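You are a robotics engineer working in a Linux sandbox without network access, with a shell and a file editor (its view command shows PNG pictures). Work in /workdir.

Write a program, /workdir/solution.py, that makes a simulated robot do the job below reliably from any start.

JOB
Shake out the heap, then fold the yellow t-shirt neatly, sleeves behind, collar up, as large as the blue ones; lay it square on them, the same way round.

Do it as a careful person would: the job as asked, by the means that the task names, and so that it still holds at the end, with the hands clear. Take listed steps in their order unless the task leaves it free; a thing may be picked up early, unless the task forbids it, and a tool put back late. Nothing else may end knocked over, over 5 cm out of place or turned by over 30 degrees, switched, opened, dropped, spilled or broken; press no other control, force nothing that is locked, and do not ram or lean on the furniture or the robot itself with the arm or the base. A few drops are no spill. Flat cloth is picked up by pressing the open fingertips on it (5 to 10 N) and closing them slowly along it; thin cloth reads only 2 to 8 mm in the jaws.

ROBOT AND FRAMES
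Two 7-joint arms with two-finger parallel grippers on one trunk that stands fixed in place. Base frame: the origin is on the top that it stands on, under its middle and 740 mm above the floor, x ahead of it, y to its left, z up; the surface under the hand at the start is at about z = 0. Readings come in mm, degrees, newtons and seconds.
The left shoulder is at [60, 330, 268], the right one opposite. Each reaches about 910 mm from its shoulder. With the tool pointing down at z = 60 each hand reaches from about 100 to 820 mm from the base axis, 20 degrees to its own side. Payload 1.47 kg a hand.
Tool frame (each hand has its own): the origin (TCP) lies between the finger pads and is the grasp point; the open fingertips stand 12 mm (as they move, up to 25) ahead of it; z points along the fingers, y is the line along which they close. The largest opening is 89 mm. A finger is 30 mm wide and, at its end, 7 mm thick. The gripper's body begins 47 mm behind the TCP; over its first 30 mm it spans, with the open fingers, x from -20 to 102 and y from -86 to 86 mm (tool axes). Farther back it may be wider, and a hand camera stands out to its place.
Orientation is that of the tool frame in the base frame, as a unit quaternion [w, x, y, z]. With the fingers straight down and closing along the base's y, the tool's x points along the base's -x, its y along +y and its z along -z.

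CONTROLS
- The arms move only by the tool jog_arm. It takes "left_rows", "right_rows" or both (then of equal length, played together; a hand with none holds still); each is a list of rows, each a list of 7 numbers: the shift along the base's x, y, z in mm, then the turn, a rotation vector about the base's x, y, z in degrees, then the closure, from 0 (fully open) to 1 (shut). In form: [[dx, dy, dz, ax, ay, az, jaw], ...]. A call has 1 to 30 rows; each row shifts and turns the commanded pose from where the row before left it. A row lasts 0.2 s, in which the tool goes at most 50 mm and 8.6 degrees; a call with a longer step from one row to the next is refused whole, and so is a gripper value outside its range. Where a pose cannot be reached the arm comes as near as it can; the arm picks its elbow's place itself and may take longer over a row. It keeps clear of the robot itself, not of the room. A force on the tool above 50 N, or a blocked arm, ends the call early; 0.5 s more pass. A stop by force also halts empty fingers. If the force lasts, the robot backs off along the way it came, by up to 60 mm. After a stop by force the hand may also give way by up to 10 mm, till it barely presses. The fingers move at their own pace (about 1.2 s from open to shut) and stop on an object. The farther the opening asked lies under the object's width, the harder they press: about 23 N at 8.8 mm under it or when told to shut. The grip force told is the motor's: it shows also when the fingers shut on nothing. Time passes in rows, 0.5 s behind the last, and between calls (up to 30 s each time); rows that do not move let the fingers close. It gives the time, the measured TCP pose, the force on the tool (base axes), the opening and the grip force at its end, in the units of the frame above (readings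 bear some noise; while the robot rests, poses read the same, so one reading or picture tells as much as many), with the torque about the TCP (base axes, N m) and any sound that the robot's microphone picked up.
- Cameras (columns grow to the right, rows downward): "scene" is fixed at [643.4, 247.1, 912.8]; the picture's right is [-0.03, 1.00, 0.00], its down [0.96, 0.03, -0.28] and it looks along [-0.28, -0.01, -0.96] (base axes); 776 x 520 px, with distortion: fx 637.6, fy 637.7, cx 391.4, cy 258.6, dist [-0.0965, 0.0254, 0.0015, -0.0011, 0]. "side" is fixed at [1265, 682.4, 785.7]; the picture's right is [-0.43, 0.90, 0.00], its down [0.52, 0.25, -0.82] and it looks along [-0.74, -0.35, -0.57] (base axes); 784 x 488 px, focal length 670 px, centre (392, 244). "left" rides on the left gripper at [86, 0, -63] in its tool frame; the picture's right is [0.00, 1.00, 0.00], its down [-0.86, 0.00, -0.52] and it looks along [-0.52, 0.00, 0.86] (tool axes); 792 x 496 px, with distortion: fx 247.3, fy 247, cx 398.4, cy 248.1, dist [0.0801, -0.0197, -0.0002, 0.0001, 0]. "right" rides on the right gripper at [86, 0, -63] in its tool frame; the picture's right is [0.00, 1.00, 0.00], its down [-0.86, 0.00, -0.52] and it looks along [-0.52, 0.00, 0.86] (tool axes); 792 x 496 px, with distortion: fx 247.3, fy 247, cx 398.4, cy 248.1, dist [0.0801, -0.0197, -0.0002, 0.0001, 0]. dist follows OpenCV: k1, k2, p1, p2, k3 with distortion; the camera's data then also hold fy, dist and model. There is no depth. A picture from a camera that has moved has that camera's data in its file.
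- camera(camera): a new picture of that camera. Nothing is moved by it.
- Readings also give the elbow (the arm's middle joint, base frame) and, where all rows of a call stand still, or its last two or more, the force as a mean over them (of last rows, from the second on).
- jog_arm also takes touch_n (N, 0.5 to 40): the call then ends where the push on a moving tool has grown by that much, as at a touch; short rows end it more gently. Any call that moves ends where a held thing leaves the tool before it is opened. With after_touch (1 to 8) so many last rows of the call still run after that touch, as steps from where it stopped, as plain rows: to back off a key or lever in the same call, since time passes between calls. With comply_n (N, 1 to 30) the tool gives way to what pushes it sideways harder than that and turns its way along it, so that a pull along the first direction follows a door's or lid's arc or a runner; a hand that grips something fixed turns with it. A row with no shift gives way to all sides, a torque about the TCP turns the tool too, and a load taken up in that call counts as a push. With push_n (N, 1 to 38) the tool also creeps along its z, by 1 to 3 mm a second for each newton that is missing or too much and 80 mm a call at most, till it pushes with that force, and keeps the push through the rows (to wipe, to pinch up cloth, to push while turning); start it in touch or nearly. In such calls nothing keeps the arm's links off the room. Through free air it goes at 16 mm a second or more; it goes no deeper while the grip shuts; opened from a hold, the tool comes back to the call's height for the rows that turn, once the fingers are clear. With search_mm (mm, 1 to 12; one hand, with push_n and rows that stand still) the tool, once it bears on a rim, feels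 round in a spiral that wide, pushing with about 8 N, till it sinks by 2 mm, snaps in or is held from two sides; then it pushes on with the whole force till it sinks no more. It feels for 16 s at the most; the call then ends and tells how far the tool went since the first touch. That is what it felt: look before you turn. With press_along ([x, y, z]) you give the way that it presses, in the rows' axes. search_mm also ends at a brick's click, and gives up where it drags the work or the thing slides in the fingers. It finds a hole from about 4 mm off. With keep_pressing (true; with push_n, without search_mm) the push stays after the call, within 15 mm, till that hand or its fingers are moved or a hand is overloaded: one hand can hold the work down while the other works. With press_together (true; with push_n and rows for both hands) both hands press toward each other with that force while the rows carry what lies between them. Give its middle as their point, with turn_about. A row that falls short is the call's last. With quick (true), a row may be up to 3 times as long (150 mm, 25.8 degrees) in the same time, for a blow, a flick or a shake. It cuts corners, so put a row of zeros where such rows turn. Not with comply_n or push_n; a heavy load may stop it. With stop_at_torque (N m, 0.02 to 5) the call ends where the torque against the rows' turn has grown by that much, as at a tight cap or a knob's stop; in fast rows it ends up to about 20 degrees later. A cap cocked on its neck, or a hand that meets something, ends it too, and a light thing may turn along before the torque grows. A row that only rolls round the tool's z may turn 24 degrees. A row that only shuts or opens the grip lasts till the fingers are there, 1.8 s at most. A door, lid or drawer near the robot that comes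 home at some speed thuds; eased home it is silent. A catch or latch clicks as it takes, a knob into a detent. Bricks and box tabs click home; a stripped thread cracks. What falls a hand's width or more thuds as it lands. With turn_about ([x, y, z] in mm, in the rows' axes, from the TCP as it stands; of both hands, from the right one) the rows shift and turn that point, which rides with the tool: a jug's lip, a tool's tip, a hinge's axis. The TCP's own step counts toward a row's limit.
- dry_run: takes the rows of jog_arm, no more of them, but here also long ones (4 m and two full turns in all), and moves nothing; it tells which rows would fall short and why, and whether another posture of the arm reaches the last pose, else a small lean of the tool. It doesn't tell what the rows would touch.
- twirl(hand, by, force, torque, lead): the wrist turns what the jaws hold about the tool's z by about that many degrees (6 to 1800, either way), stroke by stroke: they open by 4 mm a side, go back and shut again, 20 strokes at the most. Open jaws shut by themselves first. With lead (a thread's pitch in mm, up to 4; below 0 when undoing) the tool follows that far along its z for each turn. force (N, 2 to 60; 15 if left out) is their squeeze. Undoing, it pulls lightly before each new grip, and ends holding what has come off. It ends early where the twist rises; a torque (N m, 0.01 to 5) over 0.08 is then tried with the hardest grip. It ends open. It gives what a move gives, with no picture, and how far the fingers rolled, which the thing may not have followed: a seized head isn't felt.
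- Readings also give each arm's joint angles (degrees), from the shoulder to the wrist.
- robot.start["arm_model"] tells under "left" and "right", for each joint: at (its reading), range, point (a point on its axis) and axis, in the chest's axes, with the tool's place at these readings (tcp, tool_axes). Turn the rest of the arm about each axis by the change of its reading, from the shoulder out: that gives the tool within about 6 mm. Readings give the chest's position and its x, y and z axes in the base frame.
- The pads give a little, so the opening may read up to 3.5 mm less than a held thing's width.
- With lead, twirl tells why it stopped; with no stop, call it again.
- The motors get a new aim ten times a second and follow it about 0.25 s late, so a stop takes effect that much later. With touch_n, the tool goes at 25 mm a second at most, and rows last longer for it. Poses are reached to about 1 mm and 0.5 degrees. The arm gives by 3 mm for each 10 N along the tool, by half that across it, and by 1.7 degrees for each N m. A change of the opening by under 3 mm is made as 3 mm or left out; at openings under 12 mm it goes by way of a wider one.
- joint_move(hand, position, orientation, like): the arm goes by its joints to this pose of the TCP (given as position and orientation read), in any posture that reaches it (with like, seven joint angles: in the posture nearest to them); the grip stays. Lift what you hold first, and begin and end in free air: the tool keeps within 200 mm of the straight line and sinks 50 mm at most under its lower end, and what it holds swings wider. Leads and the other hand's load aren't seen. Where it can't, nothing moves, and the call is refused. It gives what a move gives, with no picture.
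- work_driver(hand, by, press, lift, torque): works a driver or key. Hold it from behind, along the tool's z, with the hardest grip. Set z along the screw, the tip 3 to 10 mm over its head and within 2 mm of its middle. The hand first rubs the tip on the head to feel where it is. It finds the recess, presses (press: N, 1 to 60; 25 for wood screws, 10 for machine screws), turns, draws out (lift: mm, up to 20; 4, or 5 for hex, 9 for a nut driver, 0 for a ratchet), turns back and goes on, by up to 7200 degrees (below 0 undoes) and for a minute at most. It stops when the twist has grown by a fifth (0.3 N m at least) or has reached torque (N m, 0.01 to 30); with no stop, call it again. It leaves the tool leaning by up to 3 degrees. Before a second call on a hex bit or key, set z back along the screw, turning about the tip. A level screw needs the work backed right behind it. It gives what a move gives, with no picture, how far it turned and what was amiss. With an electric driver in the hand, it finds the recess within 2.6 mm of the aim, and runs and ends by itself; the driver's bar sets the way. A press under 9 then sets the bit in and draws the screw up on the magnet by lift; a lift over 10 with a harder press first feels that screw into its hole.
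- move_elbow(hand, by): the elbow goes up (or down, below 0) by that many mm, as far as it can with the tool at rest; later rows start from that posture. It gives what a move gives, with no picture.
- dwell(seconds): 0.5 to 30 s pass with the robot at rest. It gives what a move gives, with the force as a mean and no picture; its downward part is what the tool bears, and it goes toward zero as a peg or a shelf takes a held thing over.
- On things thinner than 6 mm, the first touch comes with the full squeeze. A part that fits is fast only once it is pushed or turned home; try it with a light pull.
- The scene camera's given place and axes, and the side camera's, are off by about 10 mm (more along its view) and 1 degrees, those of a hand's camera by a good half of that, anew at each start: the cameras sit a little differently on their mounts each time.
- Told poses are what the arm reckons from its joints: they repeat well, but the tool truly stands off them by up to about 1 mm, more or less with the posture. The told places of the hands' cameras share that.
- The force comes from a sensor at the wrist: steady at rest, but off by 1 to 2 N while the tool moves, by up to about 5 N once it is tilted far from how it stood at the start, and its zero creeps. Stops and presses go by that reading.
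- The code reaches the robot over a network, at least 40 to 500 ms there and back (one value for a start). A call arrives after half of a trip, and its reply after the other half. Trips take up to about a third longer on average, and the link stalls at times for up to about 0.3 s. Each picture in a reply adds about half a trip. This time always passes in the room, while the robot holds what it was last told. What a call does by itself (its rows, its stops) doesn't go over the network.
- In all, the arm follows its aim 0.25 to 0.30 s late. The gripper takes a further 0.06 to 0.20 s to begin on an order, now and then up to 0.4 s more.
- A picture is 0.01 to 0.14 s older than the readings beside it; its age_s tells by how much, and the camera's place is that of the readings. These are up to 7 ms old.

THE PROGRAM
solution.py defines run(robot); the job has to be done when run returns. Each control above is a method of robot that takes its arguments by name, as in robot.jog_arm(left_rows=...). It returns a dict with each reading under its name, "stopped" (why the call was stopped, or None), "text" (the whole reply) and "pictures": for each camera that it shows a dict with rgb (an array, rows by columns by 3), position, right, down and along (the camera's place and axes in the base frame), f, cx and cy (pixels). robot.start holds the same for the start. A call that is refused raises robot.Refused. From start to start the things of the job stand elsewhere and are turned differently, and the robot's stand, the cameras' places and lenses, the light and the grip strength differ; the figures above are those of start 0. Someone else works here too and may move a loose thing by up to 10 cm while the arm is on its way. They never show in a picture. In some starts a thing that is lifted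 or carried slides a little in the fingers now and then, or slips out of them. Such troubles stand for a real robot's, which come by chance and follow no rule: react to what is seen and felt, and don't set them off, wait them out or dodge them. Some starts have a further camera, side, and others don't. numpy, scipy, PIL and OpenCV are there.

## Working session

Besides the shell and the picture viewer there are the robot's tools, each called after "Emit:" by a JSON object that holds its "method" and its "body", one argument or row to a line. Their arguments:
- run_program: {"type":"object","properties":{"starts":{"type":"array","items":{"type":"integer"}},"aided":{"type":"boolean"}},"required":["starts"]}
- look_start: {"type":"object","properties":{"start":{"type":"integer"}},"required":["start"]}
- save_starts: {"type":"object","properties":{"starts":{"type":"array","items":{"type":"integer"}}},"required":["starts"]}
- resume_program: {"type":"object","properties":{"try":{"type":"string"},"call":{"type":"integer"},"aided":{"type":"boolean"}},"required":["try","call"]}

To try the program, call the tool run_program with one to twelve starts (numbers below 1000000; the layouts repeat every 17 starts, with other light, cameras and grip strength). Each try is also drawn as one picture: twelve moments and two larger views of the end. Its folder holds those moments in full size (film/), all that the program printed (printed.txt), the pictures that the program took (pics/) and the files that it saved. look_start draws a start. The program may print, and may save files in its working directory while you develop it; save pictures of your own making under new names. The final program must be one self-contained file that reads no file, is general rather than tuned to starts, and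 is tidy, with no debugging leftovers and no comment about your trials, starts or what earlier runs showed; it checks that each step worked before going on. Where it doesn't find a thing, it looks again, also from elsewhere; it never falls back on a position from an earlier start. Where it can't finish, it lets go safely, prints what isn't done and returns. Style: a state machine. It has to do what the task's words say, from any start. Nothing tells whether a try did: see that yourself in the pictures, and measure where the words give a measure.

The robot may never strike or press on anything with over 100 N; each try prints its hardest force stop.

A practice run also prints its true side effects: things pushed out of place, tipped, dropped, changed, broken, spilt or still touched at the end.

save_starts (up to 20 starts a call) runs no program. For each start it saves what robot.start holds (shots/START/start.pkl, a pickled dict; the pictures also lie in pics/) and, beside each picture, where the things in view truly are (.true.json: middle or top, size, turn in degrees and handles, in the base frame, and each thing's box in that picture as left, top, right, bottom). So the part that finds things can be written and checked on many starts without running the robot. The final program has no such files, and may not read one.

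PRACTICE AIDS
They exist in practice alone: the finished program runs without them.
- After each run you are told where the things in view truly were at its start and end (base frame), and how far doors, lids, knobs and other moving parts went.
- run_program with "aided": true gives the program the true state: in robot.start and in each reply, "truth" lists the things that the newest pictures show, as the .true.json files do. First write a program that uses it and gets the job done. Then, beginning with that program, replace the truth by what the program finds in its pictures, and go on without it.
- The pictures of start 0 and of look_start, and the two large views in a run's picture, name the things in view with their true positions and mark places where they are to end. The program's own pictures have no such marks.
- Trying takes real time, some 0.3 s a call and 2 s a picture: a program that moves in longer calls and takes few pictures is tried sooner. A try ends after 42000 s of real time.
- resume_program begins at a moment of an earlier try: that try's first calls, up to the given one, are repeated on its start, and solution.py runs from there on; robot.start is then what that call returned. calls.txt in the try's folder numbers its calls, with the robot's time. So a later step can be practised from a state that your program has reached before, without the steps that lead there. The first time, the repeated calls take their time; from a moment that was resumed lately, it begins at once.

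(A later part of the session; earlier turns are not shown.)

```bash
cd /workdir; sed -n 262,312p src/b_arm.py; sed -n 1,16p src/d_sight.py; cat dev/lib.py dev/aid.py dev/hooks.py dev/b1.py; ls q/done; sed -i 's/np.tanh(b-a)/np.tanh(a-b)/' /tmp/f2.py; python /tmp/f2.py
```

```text
            via = np.clip(via, arm.limits[:, 0] + 0.1, arm.limits[:, 1] - 0.1)
            via = via[roomy(via)]
            if not len(via):
                continue
            links = []
            for tree in trees:
                tips = np.array([branch[-1] for branch in tree])
                nearest = np.abs(via[:, None] - tips).max(2).argmin(1)
                links.append((nearest, free(tips[nearest], via)))
            both = np.flatnonzero(links[0][1] & links[1][1])
            if len(both):
                paths = [trees[0][links[0][0][i]] + [via[i]] + trees[1][links[1][0][i]][::-1] for i in both]
                path = min(paths, key=lambda path: np.abs(np.diff(path, axis=0)).max(1).sum())
                short = [start]
                while len(path) > 1:
                    reached = free(np.tile(path[0], (len(path) - 1, 1)), np.array(path[1:]))
                    path = path[1 + max(np.flatnonzero(reached), default=0):]
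                    short.append(path[0])
                return short[1:]
            for tree, (nearest, ok) in zip(trees, links):
                tree += [tree[nearest[i]] + [via[i]] for i in np.flatnonzero(ok)[:25]]
        return None


class Key:
    """A key point of a hand's path. The tool points down at a yaw and leans along a level vector, in degrees.
    The planner may add as much turn about the tool's x (roll), y (pitch) and z (swing) as given."""

    def __init__(self, position, yaw, roll, pitch, swing, lean=0 * UP):
        self.position, self.yaw = np.array(position, float), float(yaw)
        self.roll, self.pitch, self.swing, self.lean = roll, pitch, swing, lean

    def frame(self):
        return tool_down(self.yaw, norm(self.lean), bearing(self.lean))


class Course:
    """A planned path: its keys with the tool's frame and the arm's posture at each."""

    def __init__(self, hand, keys, frames, postures, strain, cost):
        self.hand, self.frames, self.postures, self.strain, self.cost = hand, frames, postures, strain, cost
        self.positions = np.array([key.position for key in keys])
        self.ok = strain < 10

    def pose(self, index):
        """The tool's pose at a key, or part of the way on to the next."""
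        key, share = int(index), index % 1
        if not share:
            return self.positions[key], self.frames[key]
        return (self.positions[key] + share * (self.positions[key + 1] - self.positions[key]),
                spin(share * turn_between(self.frames[key], self.frames[key + 1])) @ self.frames[key])


# ---------------------------------------------------------------- seeing

CAMERA_PLACE = np.array([86.0, 0.0, -63.0 - TIP])
CAMERA_AXES = np.array([[0, 1, 0], [-0.857, 0, -0.515], [-0.515, 0, 0.857]])
FINGER_SPHERES = np.array([(0, side * y, z - TIP, r) for side in (-1, 1)
                           for y, z, r in ((49, 3, 15), (50, -14, 17), (54, -32, 21), (72, -48, 24))]
                          + [(0, 0, -110, 44)], float)
POLE_SPHERES = np.array([(*(np.array(a) + t * np.subtract(b, a)), radius + 8) for a, b, radius in POLE
                         for t in np.linspace(0, 1, int(norm(np.subtract(b, a)) / radius) + 2)])


def tints(rgb, blur=0.8):
    """Warmth (yellow against blue), redness (red against green) and brightness of each pixel."""
    smooth = cv2.GaussianBlur(rgb.astype(np.float32), (0, 0), blur) + 3
import glob,pickle,json,sys,time
exec(compile(''.join(open(f).read() for f in sorted(glob.glob('/workdir/src/[a-z]_*.py'))),'/tmp/all_src.py','exec'))
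open('/tmp/all_src.py','w').write(''.join(open(f).read() for f in sorted(glob.glob('/workdir/src/[a-z]_*.py'))))
np.set_printoptions(precision=1,suppress=True,linewidth=160)
ROOMS={**{i:(45,1032,430) for i in(0,1,8,11)},**{i:(-45,530,545) for i in(3,4,5,12,13,16)},**{i:(-45,622,545) for i in(2,6,7,10)},9:(-45,718,555),14:(135,290,425),15:(45,430,418)}
def start(i): return pickle.load(open(f'/workdir/shots/{i}/start.pkl','rb'))
def arms_of(s): return {h:Arm(s['arm_model'][h],np.array(s['chest position']),h=='left') for h in HANDS}
def loadview(f):
    p=json.load(open(f.replace('.png','.json'))); p['rgb']=cv2.imread(f)[...,::-1].copy(); return View(p)
def recs(f):
    with open(f,'rb') as fh:
        while True:
            try: yield pickle.load(fh)
            except EOFError: return
"""logging wrapper round the robot"""
import sys; sys.path.insert(0,'/workdir/dev')
from lib import *
class Logged:
    def __init__(s,robot):
        s.r=robot; s.start=robot.start; s.Refused=robot.Refused; s.t0=s.tl=time.time(); s.n=0; s.f=open('log.pkl','wb'); s.yellow=None; s.t=0; s.note(robot.start)
        print('clock',time.strftime('%H:%M:%S'))
    def note(s,r):
        for t in r.get('truth') or []:
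            if 'yellow' in t['name']: s.yellow=t
    def __getattr__(s,name):
        def f(**k):
            t=time.time(); think=t-s.tl
            try: r=getattr(s.r,name)(**k)
            except s.Refused as e: print('REFUSED',name,e,flush=True); s.tl=time.time(); raise
            s.n+=1; s.note(r); s.tl=time.time()
            pickle.dump((name,k,{a:b for a,b in r.items() if a!='pictures'}),s.f); s.f.flush()
            dt=(r.get('time') or s.t)-s.t; s.t+=dt; rows=k.get('left_rows') or k.get('right_rows') or []
            print(s.n,name,k.get('camera') or k.get('hand') or len(rows),'push'*('push_n' in k),'| think %.1f real %.0f/%.0f t %.1f(+%.1f)'%(think,s.tl-t,s.tl-s.t0,s.t,dt),r['stopped'] or '',
              *([f"{h[0]}{np.round(r[h+'_position']).astype(int).tolist()} w{r[h+'_width']:.1f} f{norm(np.array(r[h+'_force'])):.0f}" for h in HANDS] if 'left_position' in r else []),
              *(['dq %.0f'%np.abs(np.array(k['like'])-r[k['hand']+'_joint angles']).max()] if name=='joint_move' else []),flush=True)
            return r
        return f
def true_pile(truth):
    if not any('blue' in t['name'] for t in truth): return Pile([-300,200,0],heading(45),(330,330),41)
    t=max([t for t in truth if 'blue' in t['name']],key=lambda t:t['centre'][2])
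    return Pile(t['centre'],heading(t['yaw']+90),t['size'][:2],41)
def chart_picture(chart,outline=None,marks=()):
    im=np.ascontiguousarray(chart.merged(lambda rgb:rgb,0)[...,::-1]); im=np.clip(im*(110/max(np.median(im[chart.source>=0]),1)),0,255).astype('u1')
    if outline is not None: im[tuple(np.round(chart.index(outline.rim)).astype(int).T[::-1])]=(0,0,255)
    im=np.ascontiguousarray(im.transpose(1,0,2)[::-1,::-1]); n=len(im)-1
    for name,p in marks:
        i=chart.index(p); c=(int(n-i[1]),int(n-i[0])); cv2.circle(im,c,3,(255,0,0),-1); cv2.putText(im,name,(c[0]+4,c[1]-4),0,.45,(255,255,255),1)
    return im
"""the program with logging and chart pictures"""
import sys; sys.path.insert(0,'/workdir/dev')
import lib,traceback
from lib import *
from aid import Logged,chart_picture
QUIET=False; import os; lib.MOST_HANDLINGS=int(os.environ.get("MOST",36))
class Watch(Job):
    def __init__(s,robot):
        super().__init__(robot); s.k=0; s.robot=robot; print('room',bearing(s.room.axes[0]).round(),round(s.room.end),round(s.room.wall))
    def save(s,tag,lines=(),marks=(),half=330,height=4,centre=None):
        c=Chart(s.outline.centre if centre is None else centre,half,s.views,s.room,height,step=1.5); im=chart_picture(c,s.outline,marks); n=len(im)-1
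        px=lambda p:(n-c.index(p)[...,::-1]).round().astype('i4')
        for l in lines:
            if len(l)==4: cv2.polylines(im,[px(l)],True,(255,255,0),1)
            else:
                for p in px(l): cv2.circle(im,tuple(map(int,p)),1,(255,255,0),-1)
        s.k+=1; cv2.putText(im,f'{s.k} {tag}',(4,16),0,.55,(255,255,255),2); cv2.imwrite(f'c{s.k:02d}.jpg',im)
        pickle.dump((tag,s.outline.grid.origin,s.outline.grid.step,np.packbits(s.outline.mask),s.outline.mask.shape,getattr(s.robot,'yellow',None)),open('seen.pkl','ab'))
    def truth(s):
        t=getattr(s.robot,'yellow',None)
        if not t: return ''
        if 'own_corners' not in t: return str(t)
        H1,H2,S1,S2=np.array(t['own_corners']); return 'TRUE open %s top %s cross %.0f'%(t['lies_open'],t['top_z'],np.cross(H1-H2,np.array(t['neck'])-H2)[2]/1000)
    def find_pile(s):
        r=super().find_pile(); p=s.room.pile; print('  PILE',p.origin,round(p.angle,1),p.size); return r
    def inspect(s):
        s.spread=None
        try: return super().inspect()
        finally:
            p=s.spread
            if p:
                print('  SEE %d area %.0f open %d flat %d face %d'%(s.k+1,s.outline.area,p.open,p.flat,p.face),np.array(getattr(p,'flaws',[]))*10,'contrast %.3f'%getattr(p,'contrast',0),p.frame and (p.frame.origin[:2].round().tolist(),round(p.frame.angle%360)),s.truth(),flush=True)
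    def plan_shake(s):
        t=time.time(); r=grips,hold,spot,courses=super().plan_shake(); name=([k for k,v in HOLDS.items() if v is hold]+['one'])[0]
        print('  HOLD',name,{h[0]:g.middle[:2].round().tolist() for h,g in grips.items()},'spot',spot.origin[:2].round(),round(spot.angle),'top',round(list(courses.values())[0].positions[4,2]),'strain',[round(float(c.strain),1) for c in courses.values()],'%.0fs'%(time.time()-t),flush=True)
        s.save(name+' face%d'%s.spread.face,[s.spread.frame.at(pattern())] if s.spread.frame else [],[(h[0],g.middle) for h,g in grips.items()]); return r
    def next_fold(s):
        before=dict(s.folds); r=super().next_fold(); print('  FOLDS',{k:round(v) for k,v in s.folds.items()},r.name,s.edges.round().tolist() if r is State.FOLD_SIDE else '',s.truth())
        for side in before: print('    profile',side,side_profile(s.outline,s.frame,side)[1][::3].astype(int))
        s.save(r.name,[s.frame.at(pattern(before))],[('e',p) for p in s.frame.at(s.edges*[s.side,1])] if r is State.FOLD_SIDE else [],height=6); return r
    def check_packet(s):
        r=super().check_packet(); p=s.room.pile; b=s.packet
        print('  PACKET at',p.local(b.origin),'turn %.1f'%wrap(b.angle-p.angle),'size',b.size,'want',s.size,'misfit %.0f'%s.carrier.misfit(b),{k:round(float(v),2) for k,v in packet_flaws(s.outline,s.views,b,s.size,s.room.ground(b.origin)+PACKET_HEIGHT).items()},'pile',p.origin[:2],round(p.angle,1),s.truth(),flush=True)
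        s.save(r.name,[b.corners(),p.corners()],half=230,height=10); return r
    def plan_carry(s,packet):
        goal,plan=r=super().plan_carry(packet); print('  CARRY',{h[0]:c.positions[[1,-3],:2].round().tolist() for h,c in plan[1].items()},'to misfit %.0f'%s.carrier.misfit(goal)); return r
def run(robot):
    try: Watch(robot if QUIET else Logged(robot)).run()
    except Exception: traceback.print_exc(file=sys.stdout)
"""first real batch: lenient, with extra pictures"""
import sys; sys.path.insert(0,'/workdir/dev')
import lib,hooks,traceback
from lib import *
from aid import Logged
CAP=8000
class B1(hooks.Watch):
    def __init__(s,robot):
        super().__init__(robot); s.t0=time.time(); s.cam='side' if 'side' in robot.start['pictures'] else 'scene'
        try: print('DRY',robot.r.dry_run(left_rows=[[0,0,20,0,0,0,0],[1500,0,0,0,0,0,0]]))
        except Exception as e: print('DRY',repr(e))
        h=s.handler; let_go=h.let_go; stretch=h.stretch
        def lg(courses):
            s.body.look(s.cam); let_go(courses)
        def st(courses,key):
            stretch(courses,key); s.body.look(s.cam)
        h.let_go=lg; h.stretch=st
    def take(s,grips,courses,height=None):
        if time.time()-s.t0>CAP+(1500 if height else 0): raise Unfinished('time cap')
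        super().take(grips,courses,height)
        if height: s.body.look(list(courses)[0])
    def inspect(s):
        S=lib.Spread
        def spread(o,v,slack):
            p=S(o,v,1+.12*len(s.holds))
            if p.flat and len(s.holds)>=3: p.face=1
            return p
        lib.Spread=spread
        try: return super().inspect()
        finally: lib.Spread=S
    def next_fold(s):
        before=dict(s.folds); r=super().next_fold()
        if r is State.SHAKE_OUT:
            print('  LENIENT')
            todo=[x for x in(1,-1) if x not in before]
            s.folds={x:s.folds.get(x,s.size[0]/2) for x in(1,-1)}
            if not todo: return State.FOLD_HALF
            s.folds=before; s.side=todo[0]; s.folds[s.side]=s.size[0]/2; s.edges=np.array(((HEM[0],HEM_GRIP),(SLEEVE_TIP[0]-14,SLEEVE_GRIP))); return State.FOLD_SIDE
        return r
    def check_packet(s):
        r=super().check_packet()
        if r is State.SHAKE_OUT and s.drags<4:
            print('  LENIENT'); return State.DONE if s.carrier.misfit(s.packet)<ON_PILE else State.CARRY
        return r
def run(robot):
    try: B1(Logged(robot)).run()
    except Exception: traceback.print_exc(file=sys.stdout)
01.py
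02.py
10.py
12.py
[ 0.  -0.   0.6  0.6] [3.3 3.3 6.5 0. ] 0.4358464777469635 [[-1.9  1.1  9.8  0.6]
 [-6.3  1.8  6.2  0.6]] 0.11039209365844727
[4.4 4.8 4.9 5.  5.1 5.1 5.1 5.2 5.2 5.3 5.3 5.3 5.3 5.3 5.3 5.3 5.4 5.4 5.4 5.4 5.4 5.4 5.4 5.4 5.5 5.5 5.5 5.5 5.5 5.5 5.5 5.5 5.5 5.5 5.6 5.6 5.6 5.6 5.6
 5.7 5.7 5.7 5.7 5.7 5.7 5.8 5.8 5.8 5.8 5.9 5.9 6.1 6.1 6.1 6.2 6.2 6.3 6.3 6.3 6.3 6.3 6.4 6.4 6.4 6.6 6.7 6.7 6.8]
```

View /tmp/m.jpg

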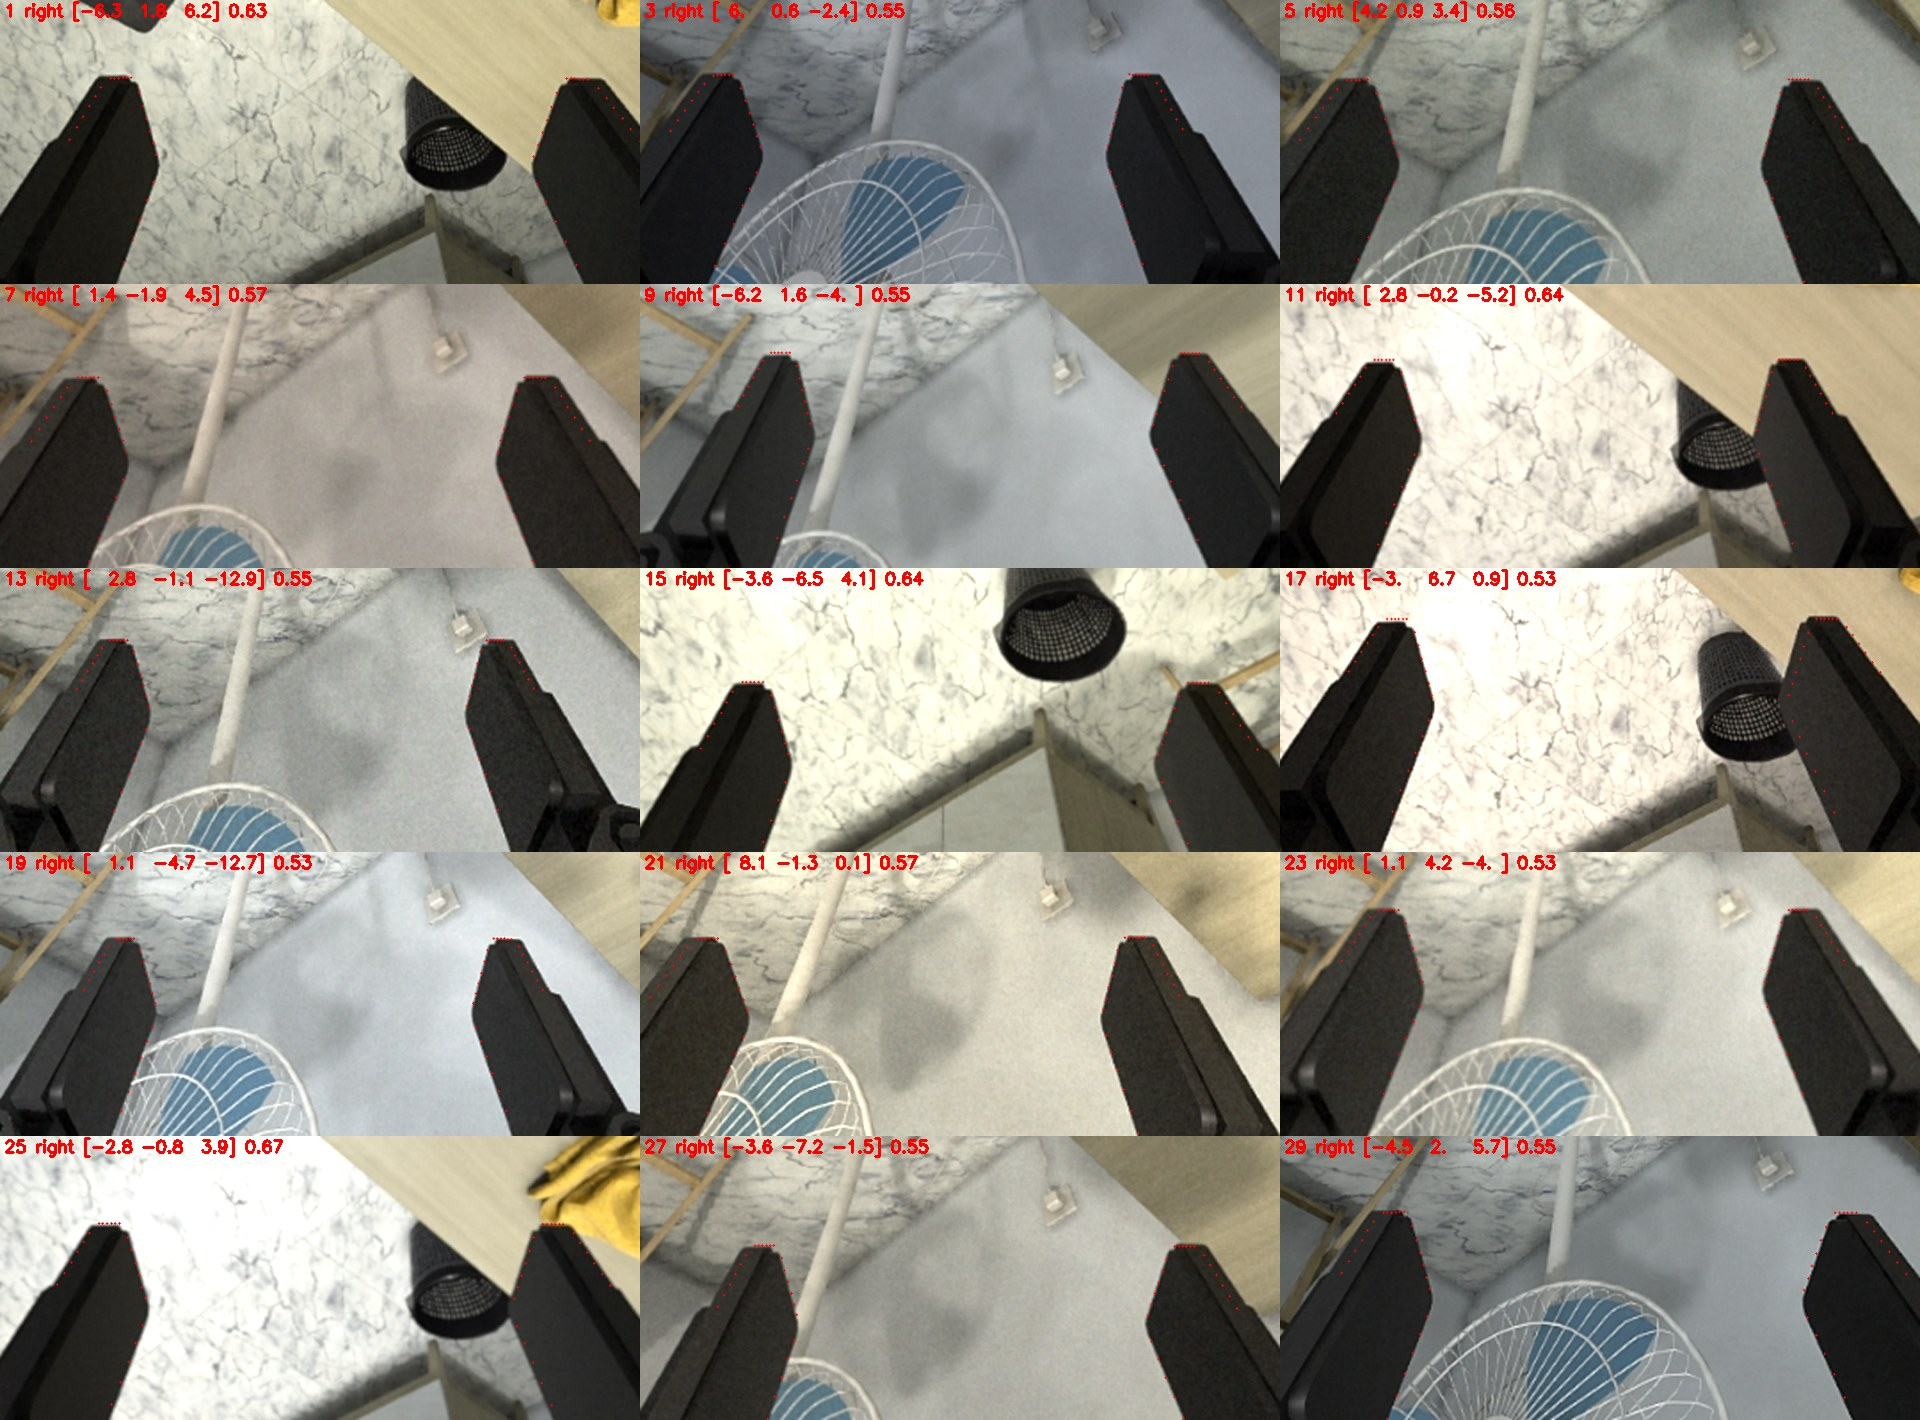

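```bash
cd /workdir; cat > /tmp/f3.py <<'E'
import sys; sys.path.insert(0,'/workdir/dev')
from lib import *
def camera_shift(view,opening,C,only=None):
    corners=np.array(C)+[0,opening/2,-TIP]
    points=np.concatenate([np.linspace(a,b,8)[1:-1] for a,b in zip(corners,corners[1:])])
    along=np.repeat(np.diff(corners,axis=0),6,0)
    points,along=np.r_[points,points*[1,-1,1]],np.r_[along,-along*[1,-1,1]]
    local=(points-CAMERA_PLACE)@CAMERA_AXES.T
    normal=unit(np.cross(along@CAMERA_AXES.T,local))
    shade=np.log(view.rgb.mean(2,dtype=np.float32)+10); shift=np.zeros(3)
    for step,reach in((2.5,2.5),(.8,1.),(.25,.6)):
        shifts=shift+step*np.array(list(itertools.product(range(-7,8),repeat=3)))
        smooth=cv2.GaussianBlur(shade,(0,0),reach)
        a,b=(cv2.remap(smooth,view.pixels(local-shifts[:,None]+d*normal),None,cv2.INTER_LINEAR) for d in(reach,-reach))
        sc=np.tanh(a-b).mean(1); shift=shifts[sc.argmax()]
    return shift,sc.max()
V=[(View(start(i)['pictures'][h]),start(i)[h+'_width']) for i in range(17) for h in HANDS]
for w,inn,o1,o2,z in [(14.5,.6,6.6,6.6,12),(14.5,.6,7.5,8.5,12),(14.5,.6,8,8,12),(14.5,.6,8,9,12),(14.5,.6,8.5,8.5,12),(14.5,.3,8,8,12),(14.5,.3,8,8,11.5),(14,.3,8,8,11.5),(15,.3,8,8,12),(15,0,7.5,7.5,12)]:
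    S=np.array([np.r_[camera_shift(v,op,[(-w,inn,z-30),(-w,inn,z),(w,inn,z),(w,o1,z),(w,o2,z-16)])] for v,op in V])
    print((w,inn,o1,o2,z),S[:,:3].mean(0),S[:,:3].std(0),'%.3f %.3f'%(S[:,3].mean(),S[:,3].min()))
E
python /tmp/f3.py
```

```text
(14.5, 0.6, 6.6, 6.6, 12) [0.3 0.6 1.2] [3.4 2.8 6.7] 0.571 0.435
(14.5, 0.6, 7.5, 8.5, 12) [0.3 0.4 0.8] [3.5 2.8 6.7] 0.719 0.579
(14.5, 0.6, 8, 8, 12) [0.4 0.4 0.8] [3.5 2.8 6.7] 0.726 0.589
(14.5, 0.6, 8, 9, 12) [0.4 0.3 0.5] [3.5 2.8 6.8] 0.731 0.607
(14.5, 0.6, 8.5, 8.5, 12) [0.4 0.3 0.5] [3.5 2.8 6.7] 0.738 0.619
(14.5, 0.3, 8, 8, 12) [0.3 0.5 1.3] [3.5 2.8 6.7] 0.742 0.623
(14.5, 0.3, 8, 8, 11.5) [0.3 0.8 0.9] [3.5 2.8 6.7] 0.742 0.623
(14, 0.3, 8, 8, 11.5) [0.3 1.  0.8] [3.5 2.8 6.7] 0.706 0.561
(15, 0.3, 8, 8, 12) [0.4 0.2 1.3] [3.5 2.8 6.7] 0.737 0.613
(15, 0, 7.5, 7.5, 12) [0.4 0.4 2.1] [3.4 2.8 6.6] 0.737 0.614
```

```bash
cd /workdir; cat dev/spots.py | head -40; cat dev/ms.py dev/pm.py; cat q/done/12.py; python - <<'E'
import sys; sys.path.insert(0,'/workdir/dev')
from lib import *
import matplotlib
E
ls shots/1; ls runs | head -30
```

```text
import sys; sys.path.insert(0,'/workdir/dev')
from lib import *
from mock0 import Kin
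PILES={2:(-211,99,50),3:(-262,231,44),4:(-268,172,38),5:(-237,176,20),6:(-201,173,65),7:(-189,150,49),9:(-164,121,61),10:(-172,147,35),12:(-227,122,50),13:(-271,166,27),16:(-295,261,60),15:(-250,-420,45)}
def true_pile(i):
    k=Kin(i); b=[t for t in k.truth if 'blue' in t['name']]
    if b and i%17 not in(15,): return Box(b[0]['centre'],b[0]['yaw']+90,(205,226),41.)
    x,y,a=PILES[i%17]; return Box([x,y,0],a,(205,226),41.)
def setup(i):
    k=Kin(i); room=k.room; room.pile=true_pile(i); T=[time.time()]; h=Handler(Body(k),room); size=np.array([208.,234.]); T+=[time.time()]
    C=Carrier(h,size); T+=[time.time()]; S=Spots(h,C); T+=[time.time()]; S.T=np.diff(T); return k,h,C,S,size
def canvas(room,h):
    im=np.full((440,440,3),255,'u1'); px=lambda p:np.stack([220-p[...,1]/4.6,240-p[...,0]/4.6],-1).astype('i4')
    c=np.array([(room.end-a)*room.axes[0]+(room.wall-b)*room.axes[1] for a,b in((0,0),(1430,0),(1430,810),(0,810))]); cv2.fillPoly(im,[px(c)],(190,215,225)); cv2.line(im,px(c[0]),px(c[1]),(0,0,0),3)
    for p,r in h.posts: cv2.circle(im,px(p),int(r/4.6),(60,60,60),-1)
    cv2.fillPoly(im,[px(room.pile.corners())],(200,140,60)); cv2.circle(im,px(room.pile.at([0,100])),4,(90,40,0),-1); return im,px
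def info(p): return p and {hd[0]:(round(float(x.strain),1),round(np.degrees(np.arccos(-x.frames[1][2,2])))) for hd,x in p[1].items()}
class HH: span,hang,width=300,450,340
if __name__=='__main__':
    ims=[]
    for i in map(int,sys.argv[1:]):
        k,h,C,S,size=setup(i); im,px=canvas(h.room,h)
        L={s:S.layings(HANDS,HH,lambda side:S.folding+1000*(side!=s))[0] for s in(1,-1)}; c,f,paths=min(L.values(),key=lambda l:l[0])
        print(i,S.T,{s:(round(l[0]),l[1].origin[:2].round().tolist(),int(l[1].angle),int(l[2]['left'][0,2])) for s,l in L.items()})
        cv2.polylines(im,[px(f.at(pattern()[:len(pattern())//2])),px(f.at(pattern()[len(pattern())//2:]))],False,(0,140,220),2)
        for (held,tg),out in zip([side_fold(f,s,104) for s in(1,-1)]+[half_fold(f,234)],(f.side,-f.side,f.up)):
            t=time.time(); ways=h.hands_for([(Grip(a,out,FOLD_OPENING),b) for a,b in zip(held,tg)]); print('   fold %.0f'%fold_cost(h,held,tg).min(),info(h.plan_any([o for _,o in ways],fold_keys)),'%.0fs'%(time.time()-t),end='')
        print(); shirt=Box(f.at([0,117]),f.angle+180,size)
        for step in range(3):
            t=time.time()
            for n,(c,goal,options) in enumerate(C.moves(shirt)[:4]):
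                p=h.plan_any(options,lambda *a:draw_keys(h.room,*a))
                if p: break
            print('   move',n,'%.1f'%c,info(p),'misfit %.0f'%C.misfit(goal),'%.0fs'%(time.time()-t),end='')
            if not p: break
            for x in p[1].values(): cv2.polylines(im,[px(x.positions[:-2])],False,(0,0,255) if len(p[1])==1 else (0,140,0),1)
            shirt=goal; cv2.polylines(im,[px(goal.corners())],True,(0,0,0),1)
            if C.misfit(goal)<15: break
        print(flush=True); cv2.putText(im,str(i),(5,20),0,.7,(0,0,0),2); ims.append(im)
    while len(ims)%3: ims.append(ims[0]*0)
"""python dev/ms.py COLS WIDTH 'glob[:x0,y0,x1,y1]' ..."""
import sys,glob,cv2,numpy as np
from pm import mont
items=[]
for a in sys.argv[3:]:
    g,*crop=a.split(':')
    for f in sorted(glob.glob('/workdir/runs/'+g)):
        im=cv2.imread(f)
        if crop and 'side' not in f and 'scene' not in f: x0,y0,x1,y1=map(int,crop[0].split(',')); im=im[y0:y1,x0:x1]
        items.append((np.clip(im*min(115/np.median(im),2.5),0,255).astype('u1'),f.split('/runs/')[1][:3]+' '+f.split('/')[-1][:-4]))
mont(items,int(sys.argv[1]),int(sys.argv[2]))
"""python dev/pm.py RUN COLS WIDTH name[:x0,y0,x1,y1] ..."""
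import sys,cv2,numpy as np,glob
def load(run,n):
    n,*crop=n.split(':'); f=glob.glob(f'/workdir/runs/{run}/pics/{n}*.png')[0]; im=cv2.imread(f)
    if crop: a,b,c,d=map(int,crop[0].split(',')); im=im[b:d,a:c]
    im=np.clip(im*min(115/np.median(im),2.5),0,255).astype('u1'); return im,f.split('/')[-1][:-4]
def mont(items,cols,W,out='/tmp/m.jpg'):
    ims=[]
    for im,t in items:
        im=cv2.resize(im,(W,int(W*im.shape[0]/im.shape[1])),interpolation=cv2.INTER_AREA if W<im.shape[1] else cv2.INTER_CUBIC); cv2.putText(im,t,(4,16),0,.55,(0,0,255),2); ims.append(im)
    H=max(len(i) for i in ims); ims=[np.pad(i,((0,H-len(i)),(0,0),(0,0))) for i in ims]
    while len(ims)%cols: ims.append(ims[0]*0)
    cv2.imwrite(out,np.vstack([np.hstack(ims[i:i+cols]) for i in range(0,len(ims),cols)]),[1,88])
if __name__=='__main__': mont([load(sys.argv[1],n) for n in sys.argv[4:]],int(sys.argv[2]),int(sys.argv[3]))
L=Lab(robot,1)
def l(up,**k): return dict(at=F1.at([172,up]),out=F1.side,**k)
def r(up,**k): return dict(at=F1.at([-176,up]),out=-F1.side,**k)
probe(L,{'left':l(20),'right':r(230,skew=88)},'a')
probe(L,{'left':l(90,roll=-5),'right':r(160,roll=14)},'b')
probe(L,{'left':l(160,pitch=35),'right':r(90,roll=25)},'c')
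probe(L,{'left':l(225,skew=45),'right':r(20,roll=8,opening=22,depth=6)},'d')
L.rows().by(150*UP,240,89.).play(); v=L.snap('end'); L.chart('end',v,F1.at([0,130]),260)
pics
start.pkl
002_start1
003_start0
003_start10
003_start14
003_start15
003_start2
003_start5
003_start6
003_start9
005_start1
005_start2
005_start3
005_start5
005_start6
005_start9
006_start0
006_start10
006_start12
006_start13
006_start16
006_start2
006_start3
006_start4
006_start5
006_start6
006_start7
006_start9
007_start0
007_start1
007_start14Traceback (most recent call last):
  File "<stdin>", line 3, in <module>
ModuleNotFoundError: No module named 'matplotlib'
```

```bash
cd /workdir; cat > /tmp/lay.py <<'E'
import sys; sys.path.insert(0,'/workdir/dev')
from lib import *
from mock0 import Kin
from spots import true_pile
ims=[]
for i in (0,1,8,11,2,6,7,10,3,4,5,12,13,16,9,14,15):
    k=Kin(i); room=k.room; pile=true_pile(i)
    im=np.full((400,400,3),255,'u1'); px=lambda p:np.stack([200-p[...,1]/5,220-p[...,0]/5],-1).astype('i4')
    c=np.array([(room.end-a)*room.axes[0]+(room.wall-b)*room.axes[1] for a,b in((0,0),(1430,0),(1430,810),(0,810))]); cv2.fillPoly(im,[px(c)],(190,215,225)); cv2.line(im,px(c[0]),px(c[1]),(0,0,0),3); cv2.line(im,px(c[1]),px(c[2]),(0,0,0),3)
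    A=arms_of(start(i))
    for p,r in [(np.zeros(3),46),(A['left'].base,52),(A['right'].base,52)]: cv2.circle(im,px(p),int(r/5),(60,60,60),-1)
    for h in HANDS: cv2.circle(im,px(A[h].base),int(720/5),(200,200,200),1)
    cv2.fillPoly(im,[px(pile.corners())],(200,140,60)); cv2.circle(im,px(pile.at([0,100])),4,(90,40,0),-1)
    y=[t for t in k.truth if 'yellow' in t['name']]
    if y: cv2.circle(im,px(np.array(y[0]['centre'])),25,(0,200,255),-1)
    cv2.putText(im,str(i),(5,20),0,.7,(0,0,0),2); ims.append(im); print(i,A['left'].base,A['right'].base,pile.origin,pile.angle)
while len(ims)%5: ims.append(ims[0]*0)
cv2.imwrite('/tmp/m.jpg',np.vstack([np.hstack(ims[i:i+5]) for i in range(0,len(ims),5)]))
E
python /tmp/lay.py
```

```text
0 [ 60.1 330.    0. ] [  60.1 -330.     0. ] [308.  45.   0.] 124.0
1 [ 59.9 329.9   0. ] [  59.9 -330.1    0. ] [287.  59.   0.] 164.0
8 [ 60.1 330.2   0. ] [  60.1 -329.8    0. ] [265.  39.   0.] 155.0
11 [ 60.1 329.9   0. ] [  60.1 -330.1    0. ] [265.  83.   0.] 107.0
2 [ 59.8 330.1   0. ] [  59.8 -329.9    0. ] [-211.   99.    0.] 50
6 [ 60. 330.   0.] [  60. -330.    0.] [-201.  173.    0.] 65
7 [ 60.  330.1   0. ] [  60.  -329.9    0. ] [-189.  150.    0.] 49
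10 [ 60. 330.   0.] [  60. -330.    0.] [-172.  147.    0.] 35
3 [ 60.1 330.    0. ] [  60.1 -330.     0. ] [-262.  231.    0.] 44
4 [ 60. 330.   0.] [  60. -330.    0.] [-268.  172.    0.] 38
5 [ 60.  329.9   0. ] [  60.  -330.1    0. ] [-237.  176.    0.] 20
12 [ 59.8 330.1   0. ] [  59.8 -329.9    0. ] [-227.  122.    0.] 50
13 [ 59.9 330.    0. ] [  59.9 -330.     0. ] [-271.  166.    0.] 27
16 [ 60.  330.1   0. ] [  60.  -329.9    0. ] [-295.  261.    0.] 60
9 [ 60.  329.8   0. ] [  60.  -330.2    0. ] [-164.  121.    0.] 61
14 [ 59.9 330.    0. ] [  59.9 -330.     0. ] [ 496. -321.    0.] 210.0
15 [ 59.9 330.    0. ] [  59.9 -330.     0. ] [-250. -420.    0.] 45
```

View /tmp/m.jpg

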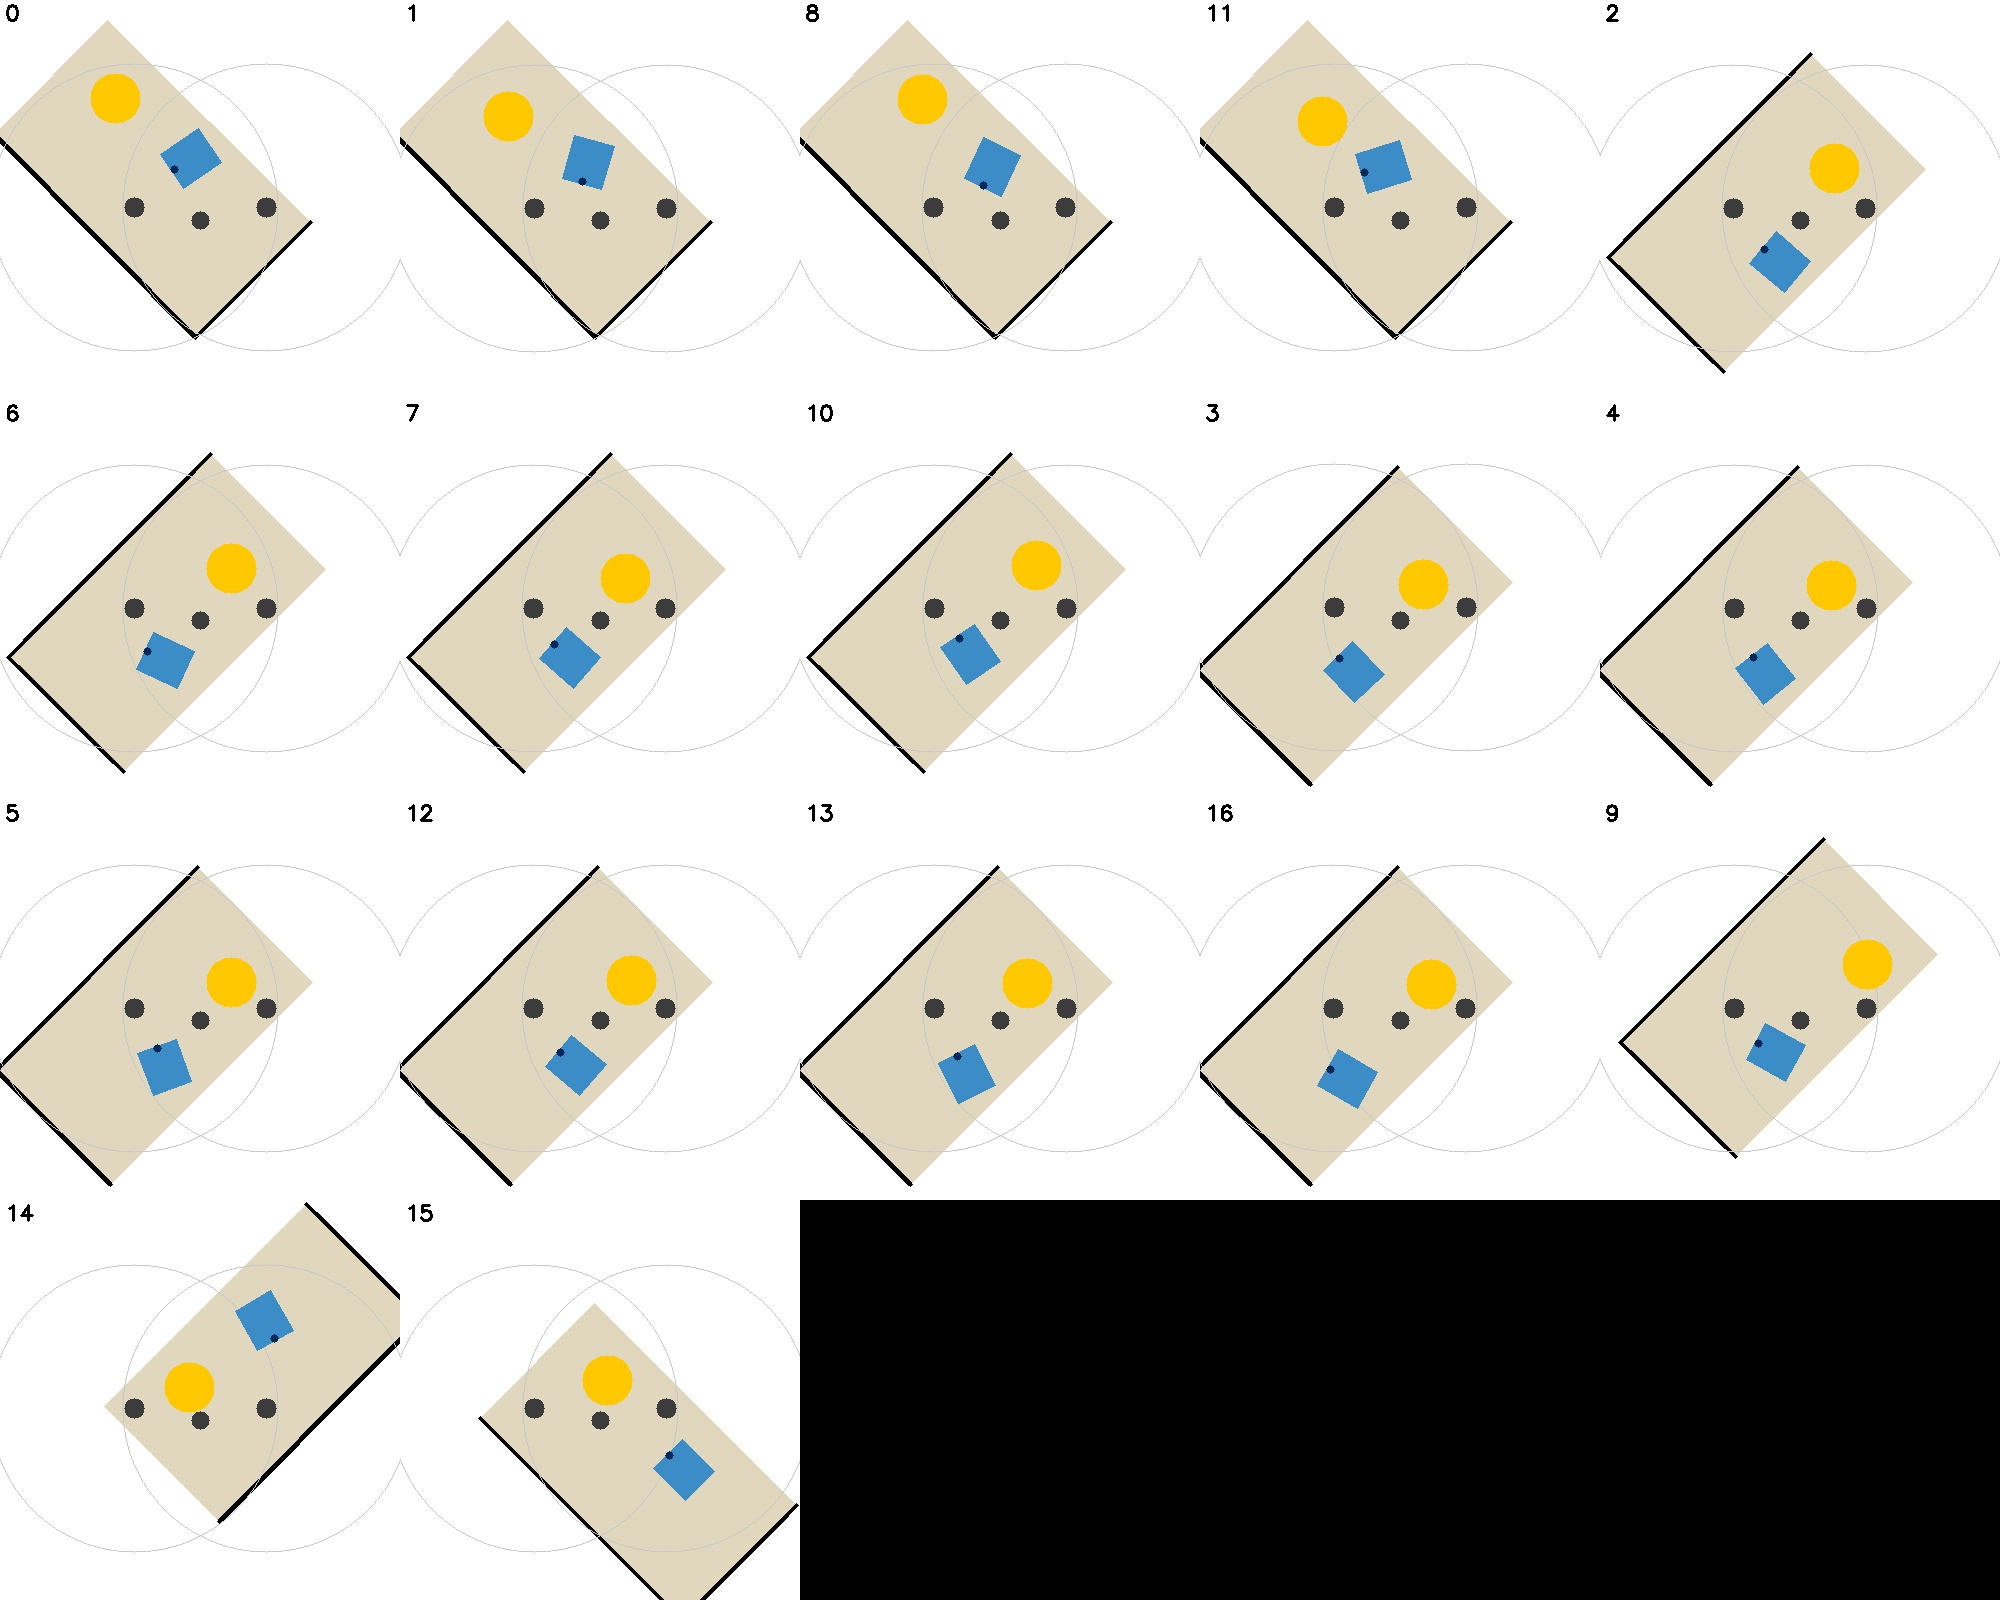

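```bash
cd /workdir; ls runs | tail -8; cat runs/010*/printed.txt | cut -c1-220 | head -70; cat runs/011*/printed.txt | cut -c1-220 | grep -v camera
```

```text
007_start14
007_start2
007_start3
007_start9
008_start1
009_start2
010_start1
011_start1
EXPERIMENT 10.py 05:45:49
clock 05:45:49
1 jog_arm 5  | think 0.0 real 6/6 t 231.5(+2.4)  l[666, 506, 110] w30.4 f1 r[442, 222, 110] w30.1 f0
2 camera left  | think 0.0 real 2/7 t 231.5(+0.0) 
  edge left -1.5
3 camera right  | think 0.0 real 2/9 t 231.5(+0.0) 
  edge right 15.5
4 jog_arm 4  | think 0.0 real 11/20 t 234.3(+2.8)  l[661, 496, 39] w30.4 f1 r[440, 219, 38] w30.1 f0
5 jog_arm 4 push | think 0.0 real 29/50 t 236.3(+2.0)  l[657, 485, 30] w2.9 f2 r[444, 230, 29] w1.9 f0
  GRIP shut l w2.9 g23 z4.6 f[-0.1 -0.6  1.4] r w1.9 g23 z3.8 f[-0.1  0.  -0.1]
6 camera left  | think 0.0 real 4/54 t 236.3(+0.0) 
7 camera right  | think 0.0 real 6/60 t 236.3(+0.0) 
8 jog_arm 2  | think 0.0 real 22/82 t 237.9(+1.6)  l[657, 485, 79] w2.9 f1 r[444, 229, 78] w1.9 f1
  GRIP up l w2.9 g23 z54.5 f[ 0.  -0.6  0.1] r w1.9 g23 z53.0 f[-0.1  0.4 -0.9]
9 camera left  | think 0.0 real 5/87 t 237.9(+0.0) 
10 camera right  | think 0.0 real 6/93 t 237.9(+0.0) 
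11 camera side  | think 0.0 real 6/99 t 237.9(+0.0) 
END 05:47:29
EXPERIMENT 12.py 05:51:13
clock 05:51:13
PROBE a {'left': {}, 'right': {'skew': 88}}
1 jog_arm 8  | think 0.0 real 7/7 t 232.3(+3.2)  l[674, 501, 95] w30.1 f0 r[348, 258, 95] w29.4 f0
  edge left -2.0
  edge right 2.0
4 jog_arm 3  | think 0.0 real 8/19 t 234.2(+1.9)  l[670, 491, 34] w30.1 f1 r[352, 266, 34] w29.4 f0
5 jog_arm 4 push | think 0.0 real 40/58 t 236.4(+2.2)  l[667, 478, 27] w4.5 f8 r[353, 268, 27] w3.8 f6
  GRIP shut l w4.5 g6 z2.0 f[-0.3 -1.3  7.4] r w3.8 g16 z1.8 f[-0.1  0.2  6.3]
6 jog_arm 1  | think 0.0 real 38/97 t 237.4(+1.0)  l[665, 478, 58] w3.8 f0 r[352, 266, 56] w3.8 f1
  GRIP up l w3.8 g6 z33.0 f[ 0.  -0.3  0.3] r w3.8 g23 z31.4 f[-0.3 -0.1 -0.5]
9 jog_arm 3  | think 0.0 real 60/176 t 240.6(+3.2)  l[670, 490, 64] w30.1 f0 r[347, 255, 64] w30.1 f0
PROBE b {'left': {'roll': -5}, 'right': {'roll': 14}}
10 jog_arm 11  | think 0.0 real 9/186 t 244.4(+3.8)  l[610, 525, 96] w30.1 f0 r[411, 227, 94] w30.1 f0
  edge left -7.5
  edge right 13.5
13 jog_arm 3  | think 0.0 real 8/197 t 246.4(+2.0)  l[602, 509, 35] w30.1 f0 r[410, 222, 38] w30.1 f0
14 jog_arm 4 push | think 0.0 real 29/226 t 248.4(+2.0)  l[599, 499, 28] w2.6 f4 r[414, 235, 30] w2.6 f2
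  GRIP shut l w2.6 g24 z2.9 f[-0.2  0.2  3.5] r w2.6 g23 z5.7 f[0.4 0.6 2. ]
15 jog_arm 1  | think 0.0 real 20/246 t 249.4(+1.0)  l[598, 498, 60] w2.6 f0 r[414, 234, 64] w2.6 f1
  GRIP up l w2.6 g23 z35.6 f[0. 0. 0.] r w2.6 g23 z39.8 f[-0.2  0.6  0.2]
18 jog_arm 3  | think 0.0 real 35/291 t 251.9(+2.5)  l[602, 509, 69] w29.4 f0 r[410, 222, 72] w30.4 f0
PROBE c {'left': {'pitch': 35}, 'right': {'roll': 25}}
19 jog_arm 5  | think 0.0 real 5/296 t 253.6(+1.7)  l[533, 559, 91] w29.4 f1 r[474, 196, 92] w30.4 f0
  edge left -9.5
  edge right 17.5
22 jog_arm 2  | think 0.0 real 6/305 t 255.2(+1.6)  l[524, 541, 37] w29.4 f1 r[472, 188, 40] w30.4 f0
23 jog_arm 4 push | think 0.0 real 47/352 t 257.2(+2.0)  l[521, 531, 31] w2.9 f8 r[476, 200, 31] w1.9 f1
  GRIP shut l w2.9 g5 z10.2 f[-1.  -1.9  8.1] r w1.9 g23 z8.6 f[-0.3  0.5  0.5]
24 jog_arm 1  | think 0.0 real 31/383 t 258.3(+1.1)  l[519, 530, 60] w2.6 f1 r[476, 200, 66] w1.9 f0
  GRIP up l w2.6 g4 z40.0 f[ 0.1 -0.1 -0.9] r w1.9 g22 z43.3 f[-0.1  0.3 -0.1]
27 jog_arm 3  | think 0.0 real 48/445 t 261.4(+3.1)  l[525, 542, 69] w29.4 f1 r[472, 188, 73] w30.1 f0
PROBE d {'left': {'skew': 45}, 'right': {'roll': 8, 'opening': 22, 'depth': 6}}
28 jog_arm 7  | think 0.0 real 9/454 t 264.4(+3.0)  l[484, 577, 95] w29.4 f1 r[540, 176, 96] w23.0 f0
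  edge left -6.0
  edge right 20.0
31 jog_arm 3  | think 0.0 real 11/469 t 266.2(+1.8)  l[480, 564, 34] w29.4 f0 r[536, 163, 37] w23.0 f0
32 jog_arm 4 push | think 0.0 real 51/520 t 268.2(+2.0)  l[484, 557, 27] w3.2 f7 r[540, 171, 27] w0.0 f1
  GRIP shut l w3.2 g23 z2.1 f[ 0.5 -0.5  7.2] r w0.0 g18 z2.2 f[-0.6  0.   0.2]
33 jog_arm 1  | think 0.0 real 46/566 t 269.9(+1.7)  l[482, 557, 58] w3.2 f0 r[539, 171, 60] w0.0 f1
  GRIP up l w3.2 g23 z33.3 f[ 0.3 -0.1  0.3] r w0.0 g18 z35.5 f[-0.3  0.3 -0.6]
36 jog_arm 3  | think 0.0 real 46/624 t 272.6(+2.7)  l[487, 567, 67] w30.1 f1 r[535, 160, 69] w30.1 f0
37 jog_arm 4  | think 0.0 real 5/630 t 274.2(+1.6)  l[487, 567, 217] w89.0 f0 r[535, 159, 219] w89.0 f0
END 06:01:47
```

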